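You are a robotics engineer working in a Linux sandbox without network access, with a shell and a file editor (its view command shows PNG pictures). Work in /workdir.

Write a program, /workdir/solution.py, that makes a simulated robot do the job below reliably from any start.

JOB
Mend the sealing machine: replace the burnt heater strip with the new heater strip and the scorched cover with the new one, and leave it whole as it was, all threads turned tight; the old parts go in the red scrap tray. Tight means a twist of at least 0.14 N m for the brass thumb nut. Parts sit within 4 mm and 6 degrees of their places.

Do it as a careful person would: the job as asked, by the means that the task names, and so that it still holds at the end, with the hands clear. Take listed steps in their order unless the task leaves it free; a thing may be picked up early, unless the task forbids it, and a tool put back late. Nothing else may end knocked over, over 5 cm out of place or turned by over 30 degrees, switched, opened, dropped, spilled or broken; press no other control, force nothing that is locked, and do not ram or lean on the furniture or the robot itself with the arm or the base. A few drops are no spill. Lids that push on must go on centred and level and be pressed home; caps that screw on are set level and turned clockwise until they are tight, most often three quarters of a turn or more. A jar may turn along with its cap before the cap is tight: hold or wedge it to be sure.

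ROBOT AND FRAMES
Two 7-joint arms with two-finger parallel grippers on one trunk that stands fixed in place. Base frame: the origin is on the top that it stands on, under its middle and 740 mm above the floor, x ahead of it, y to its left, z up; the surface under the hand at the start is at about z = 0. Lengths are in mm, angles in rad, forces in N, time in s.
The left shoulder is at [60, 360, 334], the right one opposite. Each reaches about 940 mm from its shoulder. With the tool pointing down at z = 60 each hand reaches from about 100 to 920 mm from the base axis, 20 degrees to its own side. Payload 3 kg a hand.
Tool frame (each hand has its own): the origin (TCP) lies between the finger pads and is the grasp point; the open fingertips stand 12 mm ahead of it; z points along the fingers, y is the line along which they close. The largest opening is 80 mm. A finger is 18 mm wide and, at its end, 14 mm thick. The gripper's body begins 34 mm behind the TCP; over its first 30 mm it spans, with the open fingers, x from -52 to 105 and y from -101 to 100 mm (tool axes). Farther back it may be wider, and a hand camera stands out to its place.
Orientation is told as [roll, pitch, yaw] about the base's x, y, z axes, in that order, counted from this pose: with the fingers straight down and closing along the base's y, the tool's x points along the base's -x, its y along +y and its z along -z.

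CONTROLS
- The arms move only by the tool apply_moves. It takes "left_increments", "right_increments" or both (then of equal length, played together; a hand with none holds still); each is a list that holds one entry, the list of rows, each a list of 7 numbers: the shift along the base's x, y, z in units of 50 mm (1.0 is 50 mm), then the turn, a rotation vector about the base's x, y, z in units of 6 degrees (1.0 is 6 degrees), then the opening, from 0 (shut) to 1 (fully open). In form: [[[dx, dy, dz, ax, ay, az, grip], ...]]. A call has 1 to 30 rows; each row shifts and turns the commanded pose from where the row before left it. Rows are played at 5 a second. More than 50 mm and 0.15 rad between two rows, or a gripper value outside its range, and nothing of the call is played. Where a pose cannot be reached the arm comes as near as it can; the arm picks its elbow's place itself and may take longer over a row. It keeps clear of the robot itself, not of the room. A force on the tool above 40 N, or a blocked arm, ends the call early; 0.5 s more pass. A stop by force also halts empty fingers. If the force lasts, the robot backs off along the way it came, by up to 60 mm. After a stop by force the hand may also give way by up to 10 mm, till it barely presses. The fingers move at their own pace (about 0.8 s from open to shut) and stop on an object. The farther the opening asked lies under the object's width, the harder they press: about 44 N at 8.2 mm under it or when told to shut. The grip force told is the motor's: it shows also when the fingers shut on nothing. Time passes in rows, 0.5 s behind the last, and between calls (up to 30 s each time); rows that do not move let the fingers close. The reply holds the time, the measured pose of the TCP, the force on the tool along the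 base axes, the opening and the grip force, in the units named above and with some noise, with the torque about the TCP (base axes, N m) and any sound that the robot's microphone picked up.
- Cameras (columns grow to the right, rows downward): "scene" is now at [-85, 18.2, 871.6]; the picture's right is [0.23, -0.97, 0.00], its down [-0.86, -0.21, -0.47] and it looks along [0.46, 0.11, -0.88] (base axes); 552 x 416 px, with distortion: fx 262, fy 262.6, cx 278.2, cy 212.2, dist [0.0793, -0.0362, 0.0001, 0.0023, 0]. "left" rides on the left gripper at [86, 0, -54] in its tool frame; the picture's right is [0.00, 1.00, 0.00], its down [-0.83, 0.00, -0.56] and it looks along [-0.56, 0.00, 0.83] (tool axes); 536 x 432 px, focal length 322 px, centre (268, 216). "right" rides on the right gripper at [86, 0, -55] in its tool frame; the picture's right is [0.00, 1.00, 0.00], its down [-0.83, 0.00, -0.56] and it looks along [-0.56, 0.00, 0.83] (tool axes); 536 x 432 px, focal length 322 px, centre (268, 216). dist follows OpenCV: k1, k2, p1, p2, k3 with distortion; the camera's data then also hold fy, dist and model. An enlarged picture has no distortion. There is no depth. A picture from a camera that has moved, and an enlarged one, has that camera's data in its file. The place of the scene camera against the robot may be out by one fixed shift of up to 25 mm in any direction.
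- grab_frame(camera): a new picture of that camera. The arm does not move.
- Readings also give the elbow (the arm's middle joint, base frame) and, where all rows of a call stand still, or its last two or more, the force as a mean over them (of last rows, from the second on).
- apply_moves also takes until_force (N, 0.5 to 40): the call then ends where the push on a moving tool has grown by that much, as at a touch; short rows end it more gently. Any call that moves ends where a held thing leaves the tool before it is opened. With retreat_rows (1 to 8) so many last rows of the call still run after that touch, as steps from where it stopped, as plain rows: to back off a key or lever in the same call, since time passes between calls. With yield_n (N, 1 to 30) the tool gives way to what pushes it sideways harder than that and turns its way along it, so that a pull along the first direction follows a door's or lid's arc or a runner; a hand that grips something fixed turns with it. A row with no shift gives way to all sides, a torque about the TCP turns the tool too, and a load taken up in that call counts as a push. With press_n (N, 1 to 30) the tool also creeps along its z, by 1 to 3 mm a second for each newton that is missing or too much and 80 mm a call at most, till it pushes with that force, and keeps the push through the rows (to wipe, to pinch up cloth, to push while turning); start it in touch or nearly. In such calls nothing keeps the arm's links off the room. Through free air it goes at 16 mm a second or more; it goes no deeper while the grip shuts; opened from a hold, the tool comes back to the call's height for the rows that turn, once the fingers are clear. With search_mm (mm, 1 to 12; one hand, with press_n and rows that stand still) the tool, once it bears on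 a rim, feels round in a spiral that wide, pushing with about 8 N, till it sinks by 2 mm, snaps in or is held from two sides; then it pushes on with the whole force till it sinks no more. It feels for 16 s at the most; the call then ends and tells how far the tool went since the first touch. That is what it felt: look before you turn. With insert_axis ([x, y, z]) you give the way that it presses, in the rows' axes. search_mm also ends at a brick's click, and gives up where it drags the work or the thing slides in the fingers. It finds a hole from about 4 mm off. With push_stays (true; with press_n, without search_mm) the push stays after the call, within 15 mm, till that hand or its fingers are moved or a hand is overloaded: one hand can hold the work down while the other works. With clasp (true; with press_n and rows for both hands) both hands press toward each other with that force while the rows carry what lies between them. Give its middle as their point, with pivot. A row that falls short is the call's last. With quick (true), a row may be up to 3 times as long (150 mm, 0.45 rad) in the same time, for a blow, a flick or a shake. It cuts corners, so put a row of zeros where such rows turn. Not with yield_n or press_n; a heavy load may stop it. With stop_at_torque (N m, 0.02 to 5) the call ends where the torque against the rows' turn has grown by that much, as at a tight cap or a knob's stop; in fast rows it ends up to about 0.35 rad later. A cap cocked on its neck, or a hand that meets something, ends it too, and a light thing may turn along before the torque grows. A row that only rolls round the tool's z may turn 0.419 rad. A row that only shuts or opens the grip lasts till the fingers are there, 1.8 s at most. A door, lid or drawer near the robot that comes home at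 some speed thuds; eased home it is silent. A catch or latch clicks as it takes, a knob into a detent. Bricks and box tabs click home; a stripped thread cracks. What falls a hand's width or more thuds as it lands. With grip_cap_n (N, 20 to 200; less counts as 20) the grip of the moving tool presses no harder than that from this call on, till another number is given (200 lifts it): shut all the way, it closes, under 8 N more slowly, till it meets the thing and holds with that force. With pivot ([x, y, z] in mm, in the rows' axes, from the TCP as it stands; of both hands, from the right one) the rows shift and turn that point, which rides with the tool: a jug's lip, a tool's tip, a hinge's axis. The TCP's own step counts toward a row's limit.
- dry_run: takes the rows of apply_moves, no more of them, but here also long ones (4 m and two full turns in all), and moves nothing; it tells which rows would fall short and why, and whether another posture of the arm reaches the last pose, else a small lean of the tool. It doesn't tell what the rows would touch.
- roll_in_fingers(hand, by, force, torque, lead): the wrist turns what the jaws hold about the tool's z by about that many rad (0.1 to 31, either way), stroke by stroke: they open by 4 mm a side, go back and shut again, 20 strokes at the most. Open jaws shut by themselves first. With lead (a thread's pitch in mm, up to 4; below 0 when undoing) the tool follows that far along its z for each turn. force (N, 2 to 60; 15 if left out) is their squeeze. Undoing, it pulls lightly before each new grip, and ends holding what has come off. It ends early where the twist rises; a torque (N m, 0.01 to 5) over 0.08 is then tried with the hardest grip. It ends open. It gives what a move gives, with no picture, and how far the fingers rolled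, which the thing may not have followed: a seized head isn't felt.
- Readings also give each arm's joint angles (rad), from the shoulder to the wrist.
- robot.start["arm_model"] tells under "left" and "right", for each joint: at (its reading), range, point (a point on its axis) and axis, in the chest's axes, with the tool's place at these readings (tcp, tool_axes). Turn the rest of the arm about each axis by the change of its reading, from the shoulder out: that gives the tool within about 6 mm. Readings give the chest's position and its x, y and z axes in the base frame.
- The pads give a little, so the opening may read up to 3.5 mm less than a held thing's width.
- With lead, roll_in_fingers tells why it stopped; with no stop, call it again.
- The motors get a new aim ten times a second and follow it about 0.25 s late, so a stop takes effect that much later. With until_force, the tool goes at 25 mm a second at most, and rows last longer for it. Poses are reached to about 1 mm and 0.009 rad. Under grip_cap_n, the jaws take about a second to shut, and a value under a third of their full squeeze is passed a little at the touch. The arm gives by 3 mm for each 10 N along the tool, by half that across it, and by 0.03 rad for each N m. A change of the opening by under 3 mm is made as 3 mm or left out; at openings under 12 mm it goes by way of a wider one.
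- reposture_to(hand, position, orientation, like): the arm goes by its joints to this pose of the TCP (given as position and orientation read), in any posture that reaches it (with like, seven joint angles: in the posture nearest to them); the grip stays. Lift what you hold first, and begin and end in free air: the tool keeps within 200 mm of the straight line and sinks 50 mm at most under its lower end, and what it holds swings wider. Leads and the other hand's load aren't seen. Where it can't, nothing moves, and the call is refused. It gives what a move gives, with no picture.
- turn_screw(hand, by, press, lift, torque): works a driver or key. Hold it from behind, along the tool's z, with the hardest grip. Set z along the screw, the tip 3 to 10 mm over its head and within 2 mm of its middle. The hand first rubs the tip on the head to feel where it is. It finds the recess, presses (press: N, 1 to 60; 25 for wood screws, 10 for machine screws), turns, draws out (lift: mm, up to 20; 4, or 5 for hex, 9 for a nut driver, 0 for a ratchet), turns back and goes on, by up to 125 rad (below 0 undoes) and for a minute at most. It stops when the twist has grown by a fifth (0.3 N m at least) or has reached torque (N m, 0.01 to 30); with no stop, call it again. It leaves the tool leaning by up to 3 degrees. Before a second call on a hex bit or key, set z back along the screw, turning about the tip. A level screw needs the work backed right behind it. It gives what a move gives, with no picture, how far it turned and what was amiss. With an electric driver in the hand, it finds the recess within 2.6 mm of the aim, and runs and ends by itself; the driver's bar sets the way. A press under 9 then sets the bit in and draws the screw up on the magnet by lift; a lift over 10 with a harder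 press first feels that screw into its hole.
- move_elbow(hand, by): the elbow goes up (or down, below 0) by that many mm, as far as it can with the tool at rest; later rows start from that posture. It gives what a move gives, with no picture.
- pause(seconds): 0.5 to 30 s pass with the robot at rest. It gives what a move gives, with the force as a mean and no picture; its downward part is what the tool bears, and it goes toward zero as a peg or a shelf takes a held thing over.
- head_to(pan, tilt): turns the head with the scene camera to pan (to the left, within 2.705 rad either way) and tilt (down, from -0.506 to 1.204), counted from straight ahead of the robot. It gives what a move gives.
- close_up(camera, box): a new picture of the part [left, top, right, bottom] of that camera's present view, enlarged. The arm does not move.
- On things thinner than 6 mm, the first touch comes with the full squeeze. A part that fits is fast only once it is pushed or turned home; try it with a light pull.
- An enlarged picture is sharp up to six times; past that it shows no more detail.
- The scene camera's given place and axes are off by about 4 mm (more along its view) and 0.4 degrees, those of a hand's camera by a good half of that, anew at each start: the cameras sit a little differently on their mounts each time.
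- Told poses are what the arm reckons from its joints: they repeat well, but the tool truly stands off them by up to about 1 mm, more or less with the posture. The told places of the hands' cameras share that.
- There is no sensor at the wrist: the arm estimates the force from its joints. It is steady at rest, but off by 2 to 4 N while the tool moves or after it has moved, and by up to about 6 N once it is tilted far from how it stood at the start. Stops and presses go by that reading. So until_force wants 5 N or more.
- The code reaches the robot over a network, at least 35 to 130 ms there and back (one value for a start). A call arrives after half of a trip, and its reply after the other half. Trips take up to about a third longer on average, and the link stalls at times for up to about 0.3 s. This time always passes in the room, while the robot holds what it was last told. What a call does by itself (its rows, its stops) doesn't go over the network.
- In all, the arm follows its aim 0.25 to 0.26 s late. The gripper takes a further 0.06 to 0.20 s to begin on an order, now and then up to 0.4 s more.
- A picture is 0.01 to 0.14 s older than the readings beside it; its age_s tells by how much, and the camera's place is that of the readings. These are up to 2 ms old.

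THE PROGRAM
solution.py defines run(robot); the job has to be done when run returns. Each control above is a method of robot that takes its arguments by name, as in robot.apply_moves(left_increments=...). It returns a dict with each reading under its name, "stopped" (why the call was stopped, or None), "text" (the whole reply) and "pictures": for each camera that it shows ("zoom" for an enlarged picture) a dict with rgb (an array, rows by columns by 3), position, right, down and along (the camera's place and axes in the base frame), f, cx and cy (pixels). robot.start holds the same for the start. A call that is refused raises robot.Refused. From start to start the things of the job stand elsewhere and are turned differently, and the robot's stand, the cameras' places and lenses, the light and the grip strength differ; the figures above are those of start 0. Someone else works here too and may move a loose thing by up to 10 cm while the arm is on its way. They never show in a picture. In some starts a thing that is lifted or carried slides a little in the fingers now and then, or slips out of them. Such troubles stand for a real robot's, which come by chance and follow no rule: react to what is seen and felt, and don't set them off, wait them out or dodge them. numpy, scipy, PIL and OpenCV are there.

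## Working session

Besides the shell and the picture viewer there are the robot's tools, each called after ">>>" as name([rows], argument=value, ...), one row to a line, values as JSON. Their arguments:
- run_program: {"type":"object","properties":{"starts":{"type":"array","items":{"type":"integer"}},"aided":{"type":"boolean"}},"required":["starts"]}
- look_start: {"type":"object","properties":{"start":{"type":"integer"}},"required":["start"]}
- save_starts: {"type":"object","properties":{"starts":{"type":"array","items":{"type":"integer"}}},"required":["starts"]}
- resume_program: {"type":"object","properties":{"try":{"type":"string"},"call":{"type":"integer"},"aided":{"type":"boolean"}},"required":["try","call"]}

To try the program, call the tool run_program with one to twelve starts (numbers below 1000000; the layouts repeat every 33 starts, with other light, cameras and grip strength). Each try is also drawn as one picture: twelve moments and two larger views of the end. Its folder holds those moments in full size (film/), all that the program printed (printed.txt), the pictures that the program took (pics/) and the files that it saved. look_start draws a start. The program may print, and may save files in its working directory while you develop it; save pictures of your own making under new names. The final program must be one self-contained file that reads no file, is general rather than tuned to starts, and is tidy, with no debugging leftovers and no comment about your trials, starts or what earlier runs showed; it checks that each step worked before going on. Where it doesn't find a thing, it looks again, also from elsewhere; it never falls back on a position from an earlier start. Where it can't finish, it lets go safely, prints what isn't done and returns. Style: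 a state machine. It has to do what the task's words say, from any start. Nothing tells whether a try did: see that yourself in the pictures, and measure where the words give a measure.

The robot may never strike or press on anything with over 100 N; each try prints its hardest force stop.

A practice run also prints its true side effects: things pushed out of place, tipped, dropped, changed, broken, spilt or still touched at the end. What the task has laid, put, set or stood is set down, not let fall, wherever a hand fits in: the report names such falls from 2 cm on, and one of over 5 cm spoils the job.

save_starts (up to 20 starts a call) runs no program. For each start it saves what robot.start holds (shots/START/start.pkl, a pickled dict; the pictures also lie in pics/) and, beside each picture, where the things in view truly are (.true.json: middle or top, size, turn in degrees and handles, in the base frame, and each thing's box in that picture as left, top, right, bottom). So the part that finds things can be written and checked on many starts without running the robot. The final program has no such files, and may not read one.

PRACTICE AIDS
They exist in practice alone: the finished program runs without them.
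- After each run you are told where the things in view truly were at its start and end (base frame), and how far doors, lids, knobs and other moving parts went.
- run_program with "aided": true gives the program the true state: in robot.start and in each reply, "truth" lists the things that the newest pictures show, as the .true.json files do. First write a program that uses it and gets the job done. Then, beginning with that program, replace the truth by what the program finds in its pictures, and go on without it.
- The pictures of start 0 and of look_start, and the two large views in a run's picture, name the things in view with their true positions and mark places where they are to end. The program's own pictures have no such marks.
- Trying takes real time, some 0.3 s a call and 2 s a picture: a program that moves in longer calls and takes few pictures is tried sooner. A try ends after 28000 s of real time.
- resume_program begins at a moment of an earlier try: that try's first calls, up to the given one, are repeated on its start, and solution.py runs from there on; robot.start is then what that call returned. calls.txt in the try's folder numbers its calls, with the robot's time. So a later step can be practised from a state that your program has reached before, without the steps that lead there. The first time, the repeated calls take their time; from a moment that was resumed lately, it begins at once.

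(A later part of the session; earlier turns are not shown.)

View /tmp/u.png

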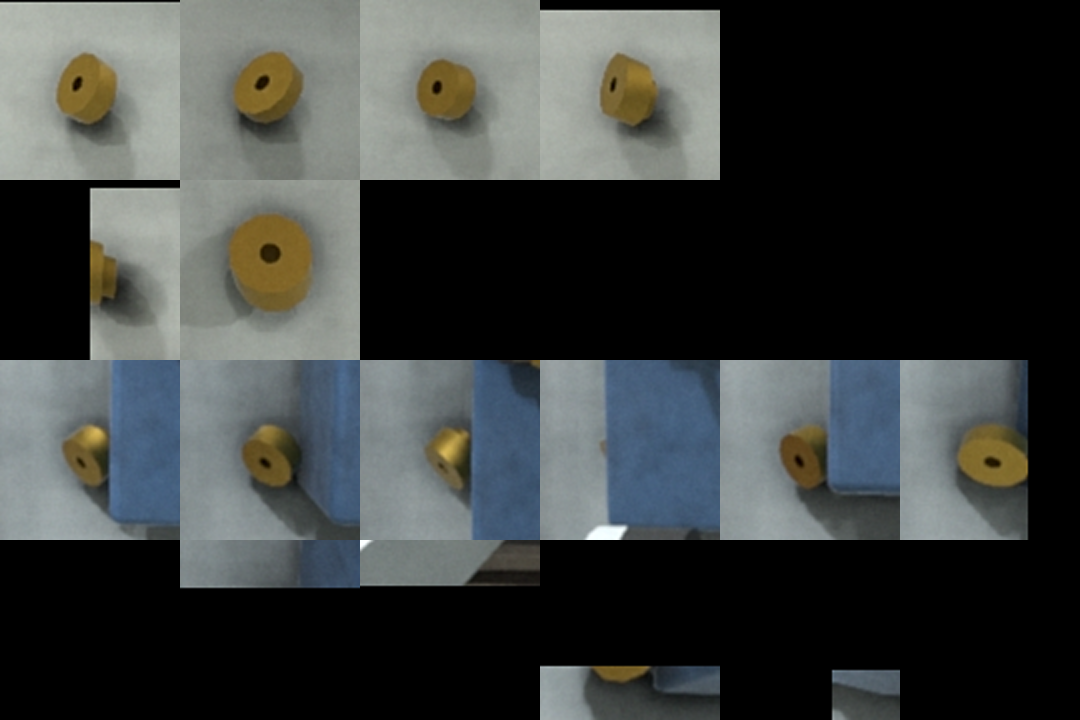

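```bash
cd /workdir; wc -l src/*; cat src/a_geometry.py src/b_things.py src/c_vision.py
```

```text
  158 src/a_geometry.py
  158 src/b_things.py
  248 src/c_vision.py
  192 src/d_hand.py
  170 src/e_room.py
  198 src/f_looking.py
  261 src/g_handling.py
  427 src/h_job.py
 1812 total
"""Mend the bar sealer: exchange its heater strip and its cover, and put the old ones in the scrap tray.

Lengths are in mm. A pose is a 4 x 4 matrix. Every part has its origin in the middle of its underside and its x along
its length. The sealer's origin is on the table under the middle of the jaw, and its hinge lies toward its -y.
"""
import itertools
import re
from collections import Counter, namedtuple

import cv2
import numpy as np
from scipy.fft import fft2, ifft2, next_fast_len
from scipy.ndimage import gaussian_filter1d, maximum_filter, maximum_filter1d
from scipy.spatial import ConvexHull
from scipy.spatial.transform import Rotation

# ------------------------------------------------------------------------------------------------------------ poses

FINGERS_DOWN = np.diag([-1.0, 1.0, -1.0])
inv = np.linalg.inv


def rigid(turn=np.eye(3), place=(0, 0, 0)):
    pose = np.eye(4)
    pose[:3, :3], pose[:3, 3] = turn, place
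    return pose


def flat(x=0.0, y=0.0, z=0.0, yaw=0.0):
    """A level pose, turned by yaw degrees."""
    return rigid(Rotation.from_euler("z", yaw, degrees=True).as_matrix(), (x, y, z))


def nudge(step):
    """The pose for a shift (three lengths) and a turn (a rotation vector in degrees)."""
    return rigid(Rotation.from_rotvec(step[3:], degrees=True).as_matrix(), step[:3])


def tool_at(x=0.0, y=0.0, z=0.0, yaw=0.0, lean=0.0):
    """A tool pose with the fingers down; a lean tips them toward the camera's side, so it looks more steeply down."""
    return rigid(Rotation.from_euler("ZY", [yaw, lean], degrees=True).as_matrix() @ FINGERS_DOWN, (x, y, z))


def moved(pose, points):
    return np.asarray(points, float) @ pose[:3, :3].T + pose[:3, 3]


def raised(pose, by):
    return flat(z=by) @ pose


def backed(pose, by):
    """A tool pose drawn back along its own axis."""
    return pose @ flat(z=-by)


def pitched(degrees):
    return nudge([0, 0, 0, 0, degrees, 0])


def rolled(degrees):
    return nudge([0, 0, 0, degrees, 0, 0])


def level(pose, height):
    return flat(*pose[:2, 3], height, heading(pose))


def heading(pose):
    return np.degrees(np.arctan2(pose[1, 0], pose[0, 0]))


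def tilt(pose):
    return np.degrees(np.arccos(min(pose[2, 2], 1)))


def roll_of(pose):
    return np.degrees(np.arctan2(pose[2, 1], pose[2, 2]))


def wrap(angle, period=360):
    return (angle + period / 2) % period - period / 2


def turn_between(start, end):
    return Rotation.from_matrix(end[:3, :3] @ start[:3, :3].T).as_rotvec()


def distance(one, other):
    """How far apart two poses are, seen from above."""
    return np.linalg.norm(one[:2, 3] - other[:2, 3])


def unit(vectors):
    return vectors / np.maximum(np.linalg.norm(vectors, axis=-1, keepdims=True), 1e-9)


# ----------------------------------------------------------------------------------------------------------- shapes

Edge = namedtuple("Edge", "start end face other_face radius")


class Solid:
    """A convex piece of a thing. It hides what lies behind it, and its edges are looked for in the pictures."""

    def __init__(self, corners, edges=(), opaque=True):
        self.corners, self.edges = np.array(corners, float), list(edges)
        self.planes = np.unique(ConvexHull(self.corners).equations.round(6), axis=0) if opaque else None

    def placed(self, pose):
        edges = [Edge(*moved(pose, edge[:2]), *moved(rigid(pose[:3, :3]), edge[2:4]), edge.radius)
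                 for edge in self.edges]
        return Solid(moved(pose, self.corners), edges, self.planes is not None)


def prism(outline, low, high, radius=0.0, edges="all"):
    """An upright prism on an anticlockwise outline. With no height it is a mark on a surface."""
    outline, up = np.array(outline, float), np.array([0.0, 0.0, 1.0])
    foot, top = (np.c_[outline, np.full(len(outline), z)] for z in (low, high))
    sides = unit(np.cross(np.roll(top, -1, 0) - top, up))
    found = []
    for i in range(len(outline) if edges else 0):
        j = (i + 1) % len(outline)
        found.append(Edge(top[i], top[j], up, sides[i], radius))
        if edges == "all" and high > low:
            found += [Edge(foot[i], foot[j], -up, sides[i], radius), Edge(foot[j], top[j], sides[i], sides[j], radius)]
    return Solid(np.r_[foot, top], found, high > low)


def box(x, y, z, **style):
    (x0, x1), (y0, y1) = sorted(x), sorted(y)
    return prism([(x0, y0), (x1, y0), (x1, y1), (x0, y1)], *z, **style)


def drum(x, y, across, z, **style):
    angles = np.linspace(0, 2 * np.pi, 16, endpoint=False)
    return prism(np.c_[np.cos(angles), np.sin(angles)] * across / 1.987 + (x, y), *z, **style)


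def block(x, y, z):
    return Solid(list(itertools.product(x, y, z)))


def both(half):
    return -half, half


def corners_of(solids):
    return np.concatenate([solid.corners for solid in solids])


def skin(solids, spacing=9.0):
    """Points spread over the edges and faces of the solids."""
    lines = [np.linspace(a, b, int(np.linalg.norm(b - a) / spacing) + 2)
             for solid in solids if solid.planes is not None for face in ConvexHull(solid.corners).simplices
             for a, b in itertools.combinations(solid.corners[face], 2)]
    points = np.concatenate([corners_of(solids), *lines])
    return points[np.unique(np.rint(points / spacing), axis=0, return_index=True)[1]]
# ----------------------------------------------------------------------------------------------------------- things

SIDES = (-1, 1)
STUD_AT, STUD_TOP, DECK, TRAY_FLOOR, RESTS = 128.0, 81.5, 52.0, 6.0, 18.0
SURFACES = (0.0, TRAY_FLOOR, RESTS, 22.0, DECK, 62.0, 67.0)
THREAD_PITCH, THREAD_LENGTH = 0.8, 5.0

# Where the fingers take a part: along it toward the camera, above its underside, the tool's lean, the opening
# before, the opening that is read once they hold it, and how high the sides are that they hold.
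Hold = namedtuple("Hold", "along height lean opening width side")
# solids give the edges; face is the half length, half width and height of a patch with the thing's own colour, and
# tint is that colour against the table's, as log(red / green) and log(blue / green); grain is the step of a search;
# frame is the pose in which the shape has the upright thing.
Shape = namedtuple("Shape", "solids face tint grain hold frame", defaults=(None, np.eye(4)))
UPSIDE_DOWN = 2


class Part:
    """A thing, with a shape for each way that it may lie. lie is the number of the present one; 0 is upright."""

    def __init__(self, name, shapes, seat=None):
        self.name, self.kind, self.shapes, self.seat = name, name.split()[-1], shapes, seat
        self.assume(0)

    def assume(self, lie):
        self.lie = lie % len(self.shapes)
        self.solids, self.face, self.tint, self.grain, self.hold, self.frame = self.shapes[self.lie]
        corners = corners_of(self.solids)
        self.bulk, self.length = block(*zip(corners.min(0), corners.max(0))), np.ptp(corners[:, 0])
        self.round = self.kind == "nut" and self.lie % 2 == 0


def all_lies(solids, face, tint, grain, turn, holds):
    """A part's shapes: upright, and then turned on by a quarter each time."""
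    shapes = [Shape(solids, face, tint, grain, holds[0])]
    for quarters, hold in enumerate(holds[1:], 1):
        corners = moved(turn(90 * quarters), corners_of(solids))
        middle, bottom = (corners.min(0) + corners.max(0)) / 2, corners[:, 2].min()
        frame = flat(*-middle[:2], -bottom) @ turn(90 * quarters)
        core = face and (face[0], 4, middle[2] - bottom)
        shapes.append(Shape([solid.placed(frame) for solid in solids], core, tint, grain, hold, frame))
    return shapes


def strip_shapes(lean):
    holes = [drum(s * STUD_AT, 0, 6.6, (0, 0)) for s in SIDES]
    solids = [box(both(136), both(7), (0, 5)), box(both(123), both(2.5), (5, 5))]
    solids += [hole.placed(side) for hole in holes for side in (flat(z=5), rolled(180))]
    upright, on_edge = Hold(lean + 5, 7.5, lean, 26, 13.0, 5), Hold(12, 14, 0, 26, 4.5, 14)
    return all_lies(solids, None, None, 1.4, rolled, (upright, on_edge, upright._replace(along=-30), on_edge))


def cover_shapes(tint, lean):
    solids = [box(both(86), both(10.5), (2, 18)), box(both(86), both(21), (0, 2)),
              box(both(86), both(8.5), (0, 0)).placed(rolled(180))]
    upright, on_edge = Hold(12, 18.5, lean, 38, 20.3, 18), Hold(12, 22, 0, 54, 17.5, 31)
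    holds = (upright, on_edge, Hold(-30, 20, lean, 54, 41.2, 18), on_edge)
    return all_lies(solids, (86, 10.5, 18), tint, 1.8, rolled, holds)


def frame_shapes():
    solids = [box(both(102), (s * 12.4, s * 23), (0, 8), radius=0.6) for s in SIDES]
    solids += [box((s * 90, s * 102), both(23), (18, 24), radius=0.6, edges="top") for s in SIDES]
    solids += [box((s * 90, s * 102), (t * 12.4, t * 23), (8, 18), edges=None) for s in SIDES for t in SIDES]
    upright, on_edge = Hold(15, 13.5, 0, 64, 45.4, 8), Hold(12, 44, 0, 46, 7.5, 46)
    return all_lies(solids, None, None, 1.5, rolled, (upright, on_edge, Hold(-30, 24, 0, 64, 45.4, 24), on_edge))


def nut_shapes():
    """The thumb nut has a head on a narrower neck, and takes the thread only neck down."""
    bore = drum(0, 0, 5.2, (0, 0))
    solids = [drum(0, 0, 21.7, (4, 14)), drum(0, 0, 13.6, (0, 4)), bore.placed(flat(z=14)), bore.placed(rolled(180))]
    holds = (Hold(0, 14, 0, 31, 20.2, 14), Hold(0, 14, 30, 34, 20.2, 15), Hold(0, 16, 38, 31, 20.2, 10),
             Hold(0, 14, -20, 34, 20.2, 15))
    return all_lies(solids, (8, 8, 14), (0.25, -0.84), 1.2, pitched, holds)


def sealer_shapes(parts=()):
    solids = [box(both(150), (-85, 35), (1.8, DECK), radius=4.1), box(both(88), both(6.1), (DECK, 62))]
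    for s in SIDES:
        solids += [box((s * 88, s * 141), both(10.5), (DECK, 62), radius=1), drum(s * STUD_AT, 0, 5, (62, 80)),
                   box((s * 56.3, s * 64), (-63.4, -82.5), (DECK, 88), radius=2)]
        solids += [box((s * 103.5, s * 108), (t * 13.6, t * 23), (DECK, 62), radius=1.3) for t in SIDES]
    solids += [solid.placed(part.seat) for part in parts for solid in part.solids]
    return [Shape(solids, None, (-0.22, 0.25), 2.6)]


def tray_shapes(length, width, height, tint=None, rests=()):
    x, y = length / 2, width / 2
    rim = [(sx * (x - 16) + 16 * np.cos(a), sy * (y - 16) + 16 * np.sin(a))
           for k, (sx, sy) in enumerate([(1, 1), (-1, 1), (-1, -1), (1, -1)])
           for a in np.linspace(k, k + 1, 4) * np.pi / 2]
    solids = [prism(rim, height, height), block(both(x), both(y), (0, TRAY_FLOOR)), *rests]
    for s in SIDES:
        solids += [block(both(x), (s * (y - 4.5), s * y), (0, height)),
                   block((s * (x - 4.5), s * x), both(y), (0, height))]
    return [Shape(solids, (x - 4.5, y - 4.5, height), tint, 2.6)]


SEALER = Part("sealer", sealer_shapes())
TRAY = Part("scrap tray", tray_shapes(309, 149, 22, (0.94, -0.12)))
SPARES_TRAY = Part("spares tray", tray_shapes(299, 139, 16, rests=[block((s * 96, s * 104), (-50, -22), (0, RESTS))
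                                                                   for s in SIDES]))
FRAME = Part("clip frame", frame_shapes(), flat(z=54))
OLD_COVER = Part("scorched cover", cover_shapes((0.24, -0.19), 22), flat(z=DECK))
NEW_COVER = Part("new cover", cover_shapes((0.24, -0.37), 30), flat(z=DECK))
OLD_STRIP = Part("burnt strip", strip_shapes(22), flat(z=62))
NEW_STRIP = Part("new strip", strip_shapes(30), flat(z=62))
RIGHT_NUT = Part("right nut", nut_shapes(), flat(-STUD_AT, 0, 67))
LEFT_NUT = Part("left nut", nut_shapes(), flat(STUD_AT, 0, 67))
NUTS, STRIPS = (RIGHT_NUT, LEFT_NUT), (OLD_STRIP, NEW_STRIP)
SCRAP, SPARES = (OLD_COVER, OLD_STRIP), (NEW_STRIP, NEW_COVER)
AS_FOUND = (FRAME, OLD_COVER, OLD_STRIP, *NUTS)
WHOLE_SEALER = Part("whole sealer", sealer_shapes(AS_FOUND))
NUT_RESTS = (flat(-130, -56, DECK, -90), flat(-84, -40, DECK, -90))
SPARE_RESTS = {NEW_STRIP: flat(0, -36, RESTS), NEW_COVER: flat(0, 5, TRAY_FLOOR)}

# The sealer's raised arm.
SEALER_ARM = [Solid([(s * x, -73 - run + side, 82 + run + side) for x in (43.5, 55) for run in (0, 62)
                     for side in both(5.5)]) for s in SIDES]
SEALER_ARM += [block(both(56), (-77, -69), (78, 86)), block(both(82), (-152, -111), (124, 162))]
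# The face of the leaflet, the room that it is given, and all the room behind the sealer that it may stand in.
LEAFLET = [box(both(210), (-303, 0), (-1, 0), edges="top").placed(nudge([0, 95, 0, -63.5, 0, 0]))]
LEAFLET_ROOM = Solid([(x, y, z) for x in both(222) for y, z in ((108, 0), (-32, 280), (-55, 280), (-108, 0))])
BEHIND_SEALER = Solid([(x, y, z) for x in (-255, 285) for y, z in ((-150, 0), (-235, 280), (-450, 280), (-450, 0))])
# The wall behind the table, the head's pole and the arms' feet, in the base frame; and the wall to the left.
FIXTURES = [block((640, 900), both(900), (0, 1200)), drum(0, 0, 100, (0, 900), edges=None)]
FIXTURES += [drum(60, s * 360, 170, (0, 440), edges=None) for s in SIDES]
SIDE_WALL = block(both(900), (0, 300), (0, 1200))
# The room in which the shoulders turn. The arms keep clear of it by themselves, but their loads do not.
SHOULDERS = [Solid(corners_of([drum(60, s * 360, 170, (130, 440)), drum(60, s * 360, 290, (250, 440))])) for s in SIDES]

# How far the table reaches at the least from the robot and from the sealer; its top, the height of what lies on it,
# and that of all that may stand on it.
TABLE_RIGHT, TABLE_LEFT = (420.0, 530.0), (690.0, 575.0)
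TABLE, LOW_THINGS, ALL_THINGS = (block(both(1500), both(1500), (-100, top)) for top in (0, 24, 280))

# The hand, in the tool's frame.
FINGERTIP = 12.0
PAD_LINES = [((8.69, 9.48, 9.48), (9.09, 9.40, -4.93)), ((7.98, 8.06, -6.09), (-5.95, 8.05, -6.07)),
             ((-7.43, 0.99, -6.27), (-7.36, 7.28, -6.47)), ((8.00, 2.48, 9.98), (8.25, 12.92, 10.15)),
             ((9.02, 14.26, 8.38), (9.00, 14.33, -4.57)), ((9.39, 1.00, -6.00), (9.72, 7.99, -6.24))]
HAND_BODY = [block(both(21), both(101), (-100, -36)), block((-52, -21), both(18), (-84, -47)),
             block((21, 111), both(20), (-90, -52)), drum(0, 0, 120, (-270, -100), edges=None)]


def pad_lines(opening):
    """The lines on the finger pads by which a hand's camera finds its own place."""
    ends = [(np.array(line) + (0, opening / 2, 0)) * (1, s, 1) for line in PAD_LINES for s in SIDES]
    return [Solid([], [Edge(a, b, np.array([1.0, 0, 0]), np.zeros(3), 0.0) for a, b in ends], opaque=False)]


def fingers(opening):
    half = opening / 2
    tips = [block(both(9), (s * half, s * (half + 14.3)), (-6.3, FINGERTIP)) for s in SIDES]
    links = [Solid([(x, s * (half + y), z) for x in both(9.5)
                    for y, z in ((8, -6), (16, -5), (32, -22), (32, -36), (14, -36))]) for s in SIDES]
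    return tips + links
# ----------------------------------------------------------------------------------------------------------- vision

Fit = namedtuple("Fit", "pose support merit spread")
Marks = namedtuple("Marks", "points tangents")
LYING = (2.0, 2.0, 0, 0, 0, 1.5)


class View:
    """A picture with the pose of its camera, the solids that stand in its way, and the table's colour in it."""

    def __init__(self, picture, camera, screens=(), white=None):
        self.rgb = np.asarray(picture["rgb"], np.float32)
        self.f, self.middle = float(picture["f"]), np.array([picture["cx"], picture["cy"]], float) - 0.5
        self.camera, self.screens = camera, list(screens)
        self.size = np.array(self.rgb.shape[1::-1])
        self.tone = cv2.GaussianBlur(np.sqrt(self.rgb / np.percentile(self.rgb, 90) + 0.02), (0, 0), 0.6)
        logs = np.log(cv2.GaussianBlur(self.rgb, (0, 0), 1.0) + 4)
        hues = logs[..., ::2] - logs[..., 1:2]
        self.white = np.median(hues[:300], axis=(0, 1)) if white is None else white
        self.hues = (hues - self.white).astype(np.float32)

    def pixels(self, points):
        local = moved(inv(self.camera), points)
        return self.middle + self.f * local[..., :2] / np.maximum(local[..., 2:], 1e-3)

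    def inside(self, pixels, margin):
        return ((pixels > margin) & (pixels < self.size - 1 - margin)).all(-1)

    def open_to(self, points, things, margin):
        """Which points are hidden by none of the things, each a pair of solids and a pose, grown by the margin."""
        free = np.ones(len(points), bool)
        for solids, pose in things:
            eye, local = moved(inv(pose), self.camera[:3, 3]), moved(inv(pose), points)
            for planes in (solid.planes for solid in solids if solid.planes is not None):
                gap = planes[:, :3] @ eye + planes[:, 3] - margin
                rate = (eye - local) @ planes[:, :3].T
                reach = gap / np.where(np.abs(rate) < 1e-9, 1e-9, rate)
                enter, leave = np.where(rate > 0, reach, 0).max(1), np.where(rate > 0, 1, np.minimum(reach, 1)).min(1)
                free &= enter >= leave
        return free


def sample(image, pixels):
    pixels = np.asarray(pixels, np.float32)
    return cv2.remap(image, pixels[..., 0], pixels[..., 1], cv2.INTER_LINEAR, borderMode=cv2.BORDER_REPLICATE)


def likeness(hues, tint):
    """From 0 to 1, how near each of the hues is to the tint."""
    return np.exp(-((hues - tint) ** 2).sum(-1) / (2 * (0.05 + 0.15 * np.linalg.norm(tint)) ** 2), dtype="f")


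def visible_marks(view, solids, pose, others=(), spacing=7.0):
    """Points on the edges that the view should show, in the thing's own frame; spacing is in pixels."""
    eye = moved(inv(pose), view.camera[:3, 3])
    rows = [np.zeros((0, 9))]
    for start, end, face, other_face, radius in (edge for solid in solids for edge in solid.edges):
        facing = int(face @ (eye - start) > 0) + int(other_face @ (eye - start) > 0)
        if facing == 0 or (facing == 2 and (radius > 0.9 or face @ other_face > 0.7)):
            continue
        middle, length, tangent = (start + end) / 2, np.linalg.norm(end - start), unit(end - start)
        extent = length * view.f / np.linalg.norm(eye - middle)
        count = int(np.clip(round(extent / spacing), extent > 1.2, 80))
        sharp = middle + np.outer((np.arange(count) + 0.5) / max(count, 1) - 0.5, tangent) * max(length - 2 * radius, 0)
        outward = face + other_face
        grazing = unit(np.cross(middle - eye, tangent) if facing == 1 else outward)
        rounded = sharp + radius * (grazing * np.sign(grazing @ outward) - outward)
        rows.append(np.c_[sharp, rounded, np.tile(tangent, (count, 1))])
    sharp, points, tangents = np.split(np.concatenate(rows), 3, 1)
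    world = moved(pose, sharp + 0.8 * unit(eye - sharp))
    keep = view.inside(view.pixels(world), 3) & (np.abs((unit(points - eye) * tangents).sum(1)) < 0.95)
    keep &= view.open_to(world, [(solids, pose), *others], -0.15) & view.open_to(world, view.screens, 1.2)
    return Marks(points[keep], tangents[keep])


def edge_profiles(view, pose, marks, reach):
    """For each mark: the edge strength across it, pixel by pixel, and how far each of six motions shifts it."""
    here = view.pixels(moved(pose, marks.points))
    along = unit(view.pixels(moved(pose, marks.points + 0.1 * marks.tangents)) - here)
    across = along[:, ::-1] * (1, -1)
    shifts = np.stack([((view.pixels(moved(pose @ nudge(0.01 * step), marks.points)) - here) * across).sum(1) / 0.01
                       for step in np.eye(6)], 1)
    line = here[:, None] + np.arange(-reach - 1, reach + 2)[:, None] * across[:, None]
    tone = sum(sample(view.tone, line + side * along[:, None]) for side in (-2, -1, 0, 1, 2)) / 5
    return np.linalg.norm(tone[:, 2:] - tone[:, :-2], axis=2), shifts


def nearest_edges(strength, reach):
    """The offset and the strength of the best edge near the middle of each profile."""
    before, at, after = strength[:, :-2], strength[:, 1:-1], strength[:, 2:]
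    offsets = np.arange(1 - reach, reach) + 0.5 * (after - before) / np.maximum(2 * at - before - after, 1e-6)
    peak = np.where((at >= before) & (at > after), at, 0)
    best = np.argmax(np.sqrt(peak) * np.exp(-0.5 * (np.clip(offsets, -9, 9) / 1.6) ** 2), 1)[:, None]
    return np.take_along_axis(offsets, best, 1)[:, 0], np.take_along_axis(peak, best, 1)[:, 0]


def sweep(views, marks, pose, spans):
    """The motion, within the spans, that lays the marks on the most edge."""
    reach = 45
    strength, shifts = map(np.concatenate, zip(*(edge_profiles(v, pose, m, reach) for v, m in zip(views, marks))))
    steps = np.ceil(spans * np.abs(shifts).max(0) / 1.8)
    while np.prod(2 * steps + 1) * len(shifts) > 6e6:
        steps[np.argmax(steps)] -= 1
    grid = np.array(list(itertools.product(*(np.linspace(-s, s, 2 * int(n) + 1) * (n > 0)
                                             for s, n in zip(spans, steps)))))
    blur = np.median(np.linalg.norm(shifts * spans / np.maximum(steps, 1), axis=1)) / 3
    edge = strength / (strength + 0.06)
    edge = gaussian_filter1d(edge - gaussian_filter1d(edge, 4, axis=1), max(blur, 0.3), axis=1)
    columns = np.clip(np.rint(grid @ shifts.T).astype(int) + reach, 0, 2 * reach)
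    weight = 1 / np.sqrt(((np.abs(unit(shifts[:, :3]) @ unit(shifts[:, :3]).T)) > 0.9).sum(1).clip(8))
    score = edge[np.arange(len(shifts)), columns] @ weight / weight.sum()
    return grid[np.argmax(score - 0.002 * ((grid / np.maximum(spans, 1e-9)) ** 2).sum(1))]


def fit(views, solids, pose, spans=LYING, others=(), loose=None):
    """Lay a thing's edges on those in the views.

    spans tells how far it may be off in each of the six motions of its own frame; loose may free further motions for
    the last, fine steps. The result holds the share of the marks that found an edge (support), the same with weak
    edges counting less (merit), and how well each motion is known.
    """
    spans = np.array(spans, float)
    doubt = np.maximum(spans, 1e-4) if loose is None else np.maximum(spans, loose).clip(1e-4)
    total, first = np.zeros(6), pose
    for round_ in range(5):
        if round_ < 2:
            marks = [visible_marks(view, solids, pose, others) for view in views]
            views, marks = [v for v, m in zip(views, marks) if len(m.points)], [m for m in marks if len(m.points)]
            if sum(len(m.points) for m in marks) < 6:
                return Fit(first, 0.0, 0.0, np.full(6, np.inf))
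        if round_ == 0:
            step = sweep(views, marks, pose, spans)
        else:
            strength, shifts = map(np.concatenate, zip(*(edge_profiles(v, pose, m, 4) for v, m in zip(views, marks))))
            offset, peak = nearest_edges(strength, 4)
            step, leeway = np.zeros(6), np.maximum(1.2, 0.35 * np.linalg.norm(shifts[:, :3], axis=1))
            for scale in np.outer((1.0, 0.7, 0.5), leeway):
                weight = peak ** 2 / (peak ** 2 + 0.04 ** 2) / (1 + ((offset - shifts @ step) / scale) ** 2) ** 2
                normal = shifts.T @ (shifts * weight[:, None]) + np.diag(1 / doubt ** 2)
                step = np.linalg.solve(normal, shifts.T @ (weight * offset) - total / doubt ** 2)
        pose, total = pose @ nudge(step), total + step
    peak *= np.abs(offset - shifts @ step) < np.maximum(leeway, np.minimum(2.2 * leeway - 1.2, 3))
    crosswise = np.abs(np.concatenate([m.tangents for m in marks])[:, 1]) > 0.7

    def share(found, prior, count):
        """The few crosswise marks alone tell the place along a long thing, so they count for a third."""
        return sum(part * (found[group].sum() + prior * count) / (group.sum() + count)
                   for part, group in ((1 / 3, crosswise), (2 / 3, ~crosswise)))

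    return Fit(pose, share(peak > 0.02, 0.6, 2), share(peak ** 2 / (peak ** 2 + 0.06 ** 2), 0.3, 8),
               np.sqrt(np.diag(inv(normal))))


def face_of(part):
    """Corners of the patch that has the part's colour."""
    if part.face is None:
        return part.solids[0].corners[4:]
    x, y, z = part.face
    return np.array([(-x, -y, z), (x, -y, z), (x, y, z), (-x, y, z)], float)


def colour_share(views, part, pose, others=()):
    """The share of the part's visible face that has its colour."""
    if part.tint is None:
        return 1.0
    a, b, _, d = face_of(part)
    steps = np.linspace(0.1, 0.9, 9)
    points = moved(pose, [a + i * (b - a) + j * (d - a) + (0, 0, 0.5) for i in steps for j in steps])
    alike, own = [], [] if part.lie else [(part.solids, pose)]
    for view in views:
        pixels = view.pixels(points)
        shown = view.inside(pixels, 1) & view.open_to(points, [*view.screens, *others, *own], 0)
        alike.extend(likeness(sample(view.hues, pixels[None])[0, shown], part.tint) > 0.2)
    return np.mean(alike) if len(alike) > 3 else 1.0


def stencil(count, grain, outlines):
    """Lines (pairs of ends) and filled polygons drawn on a square that wraps round its corner."""
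    canvas = np.zeros((count, count), np.uint8)
    for outline in outlines:
        points = np.rint((outline / grain + count // 2) * 16).astype(np.int32)
        if len(points) == 2:
            cv2.line(canvas, *map(tuple, points.tolist()), 255, 1, cv2.LINE_AA, 4)
        else:
            cv2.fillConvexPoly(canvas, points, 255, cv2.LINE_AA, 4)
    return np.fft.ifftshift(canvas).astype(np.float32) / 255


def edge_mask(view, things):
    """An image that is 1 along the edges of the things, and 0 elsewhere."""
    mask = np.zeros(view.rgb.shape[:2], np.float32)
    for solids, pose in things:
        for u, v in view.pixels(moved(pose, visible_marks(view, solids, pose, spacing=3).points)):
            cv2.circle(mask, (round(u), round(v)), 8, 1, -1)
    return mask


def candidates(view, part, guess, reach, swing, most=6, apart=2, known=()):
    """The likeliest level poses of a part within reach (mm) and swing (degrees) of the guess, and at its height.

    They lie more than apart steps of the search from one another. The edges of the known things do not count.
    """
    grain, mask = part.grain, edge_mask(view, known)
    count = next_fast_len(int((2 * reach + 1.15 * part.length + 30) / grain))
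    axis = (np.arange(count) - count // 2) * grain
    plan = np.stack(np.meshgrid(axis, axis), -1)
    blur = max(0.4 * grain * view.f / np.linalg.norm(view.camera[:3, 3] - guess[:3, 3]), 0.3)

    def from_above(image, height):
        points = np.dstack([plan + guess[:2, 3], np.full((count, count), guess[2, 3] + height)])
        pixels = view.pixels(points)
        free = view.open_to(points[::4, ::4].reshape(-1, 3), view.screens, 2).reshape(points[::4, ::4].shape[:2])
        shown = view.inside(pixels, 2) & free.repeat(4, 0).repeat(4, 1)[:count, :count] & (sample(mask, pixels) < 0.5)
        return sample(cv2.GaussianBlur(image, (0, 0), blur), pixels), shown

    layers = {}
    for start, end, face, other_face, _ in (edge for solid in part.solids for edge in solid.edges):
        run = complex(*(end - start)[:2])
        if max(face[2], other_face[2]) > 0.8 and abs(start[2] - end[2]) < 1 and (part in NUTS or abs(run) > 15):
            layers.setdefault(round(start[2]), {}).setdefault(round(np.angle(run) % np.pi, 2), []).append([start, end])
    fields = {}
    for height in layers:
        tone, shown = from_above(view.tone, height)
        slope = cv2.Sobel(tone, -1, 1, 0) / 8 + 1j * cv2.Sobel(tone, -1, 0, 1) / 8
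        fields[height] = fft2(-(slope ** 2).sum(2) / ((np.abs(slope) ** 2).sum(2) + 0.025 ** 2) * shown)
    if part.tint is not None:
        like, shown = from_above(likeness(view.hues, part.tint), face_of(part)[0, 2])
        colour = fft2(np.where(shown, like, 0.2))

    turns = 0 if part in NUTS else int(swing * np.radians(part.length) / grain / 3)
    best, best_yaw = np.full((2, count, count), -np.inf)
    for yaw in heading(guess) + swing * np.arange(-turns, turns + 1) / max(turns, 1):
        def drawn(outlines):
            return stencil(count, grain, [moved(flat(yaw=yaw), outline)[:, :2] for outline in outlines])
        patterns = {height: sum(drawn(lines) * np.exp(2j * (direction + np.radians(yaw)), dtype=np.complex64)
                                for direction, lines in groups.items()) for height, groups in layers.items()}
        spectrum = sum(fields[height] * fft2(pattern).conj() for height, pattern in patterns.items())
        spectrum /= sum(np.abs(pattern).sum() for pattern in patterns.values())
        if part.tint is not None:
            face = face_of(part)
            inner = drawn([face])
            ring = drawn([face + 26 * np.sign(face)]) - drawn([face + 14 * np.sign(face)])
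            spectrum += colour * fft2(inner / inner.sum() - 0.6 * ring / ring.sum()).conj()
        score = ifft2(spectrum).real
        best, best_yaw = np.maximum(score, best), np.where(score > best, yaw, best_yaw)
    peaks = np.argwhere((best == maximum_filter(best, 2 * apart + 1)) & (np.linalg.norm(plan, axis=2) < reach))
    peaks = sorted(map(tuple, peaks), key=lambda peak: -best[peak])[:most]
    return [flat(*(plan[peak] + guess[:2, 3]), guess[2, 3], best_yaw[peak]) for peak in peaks]
```

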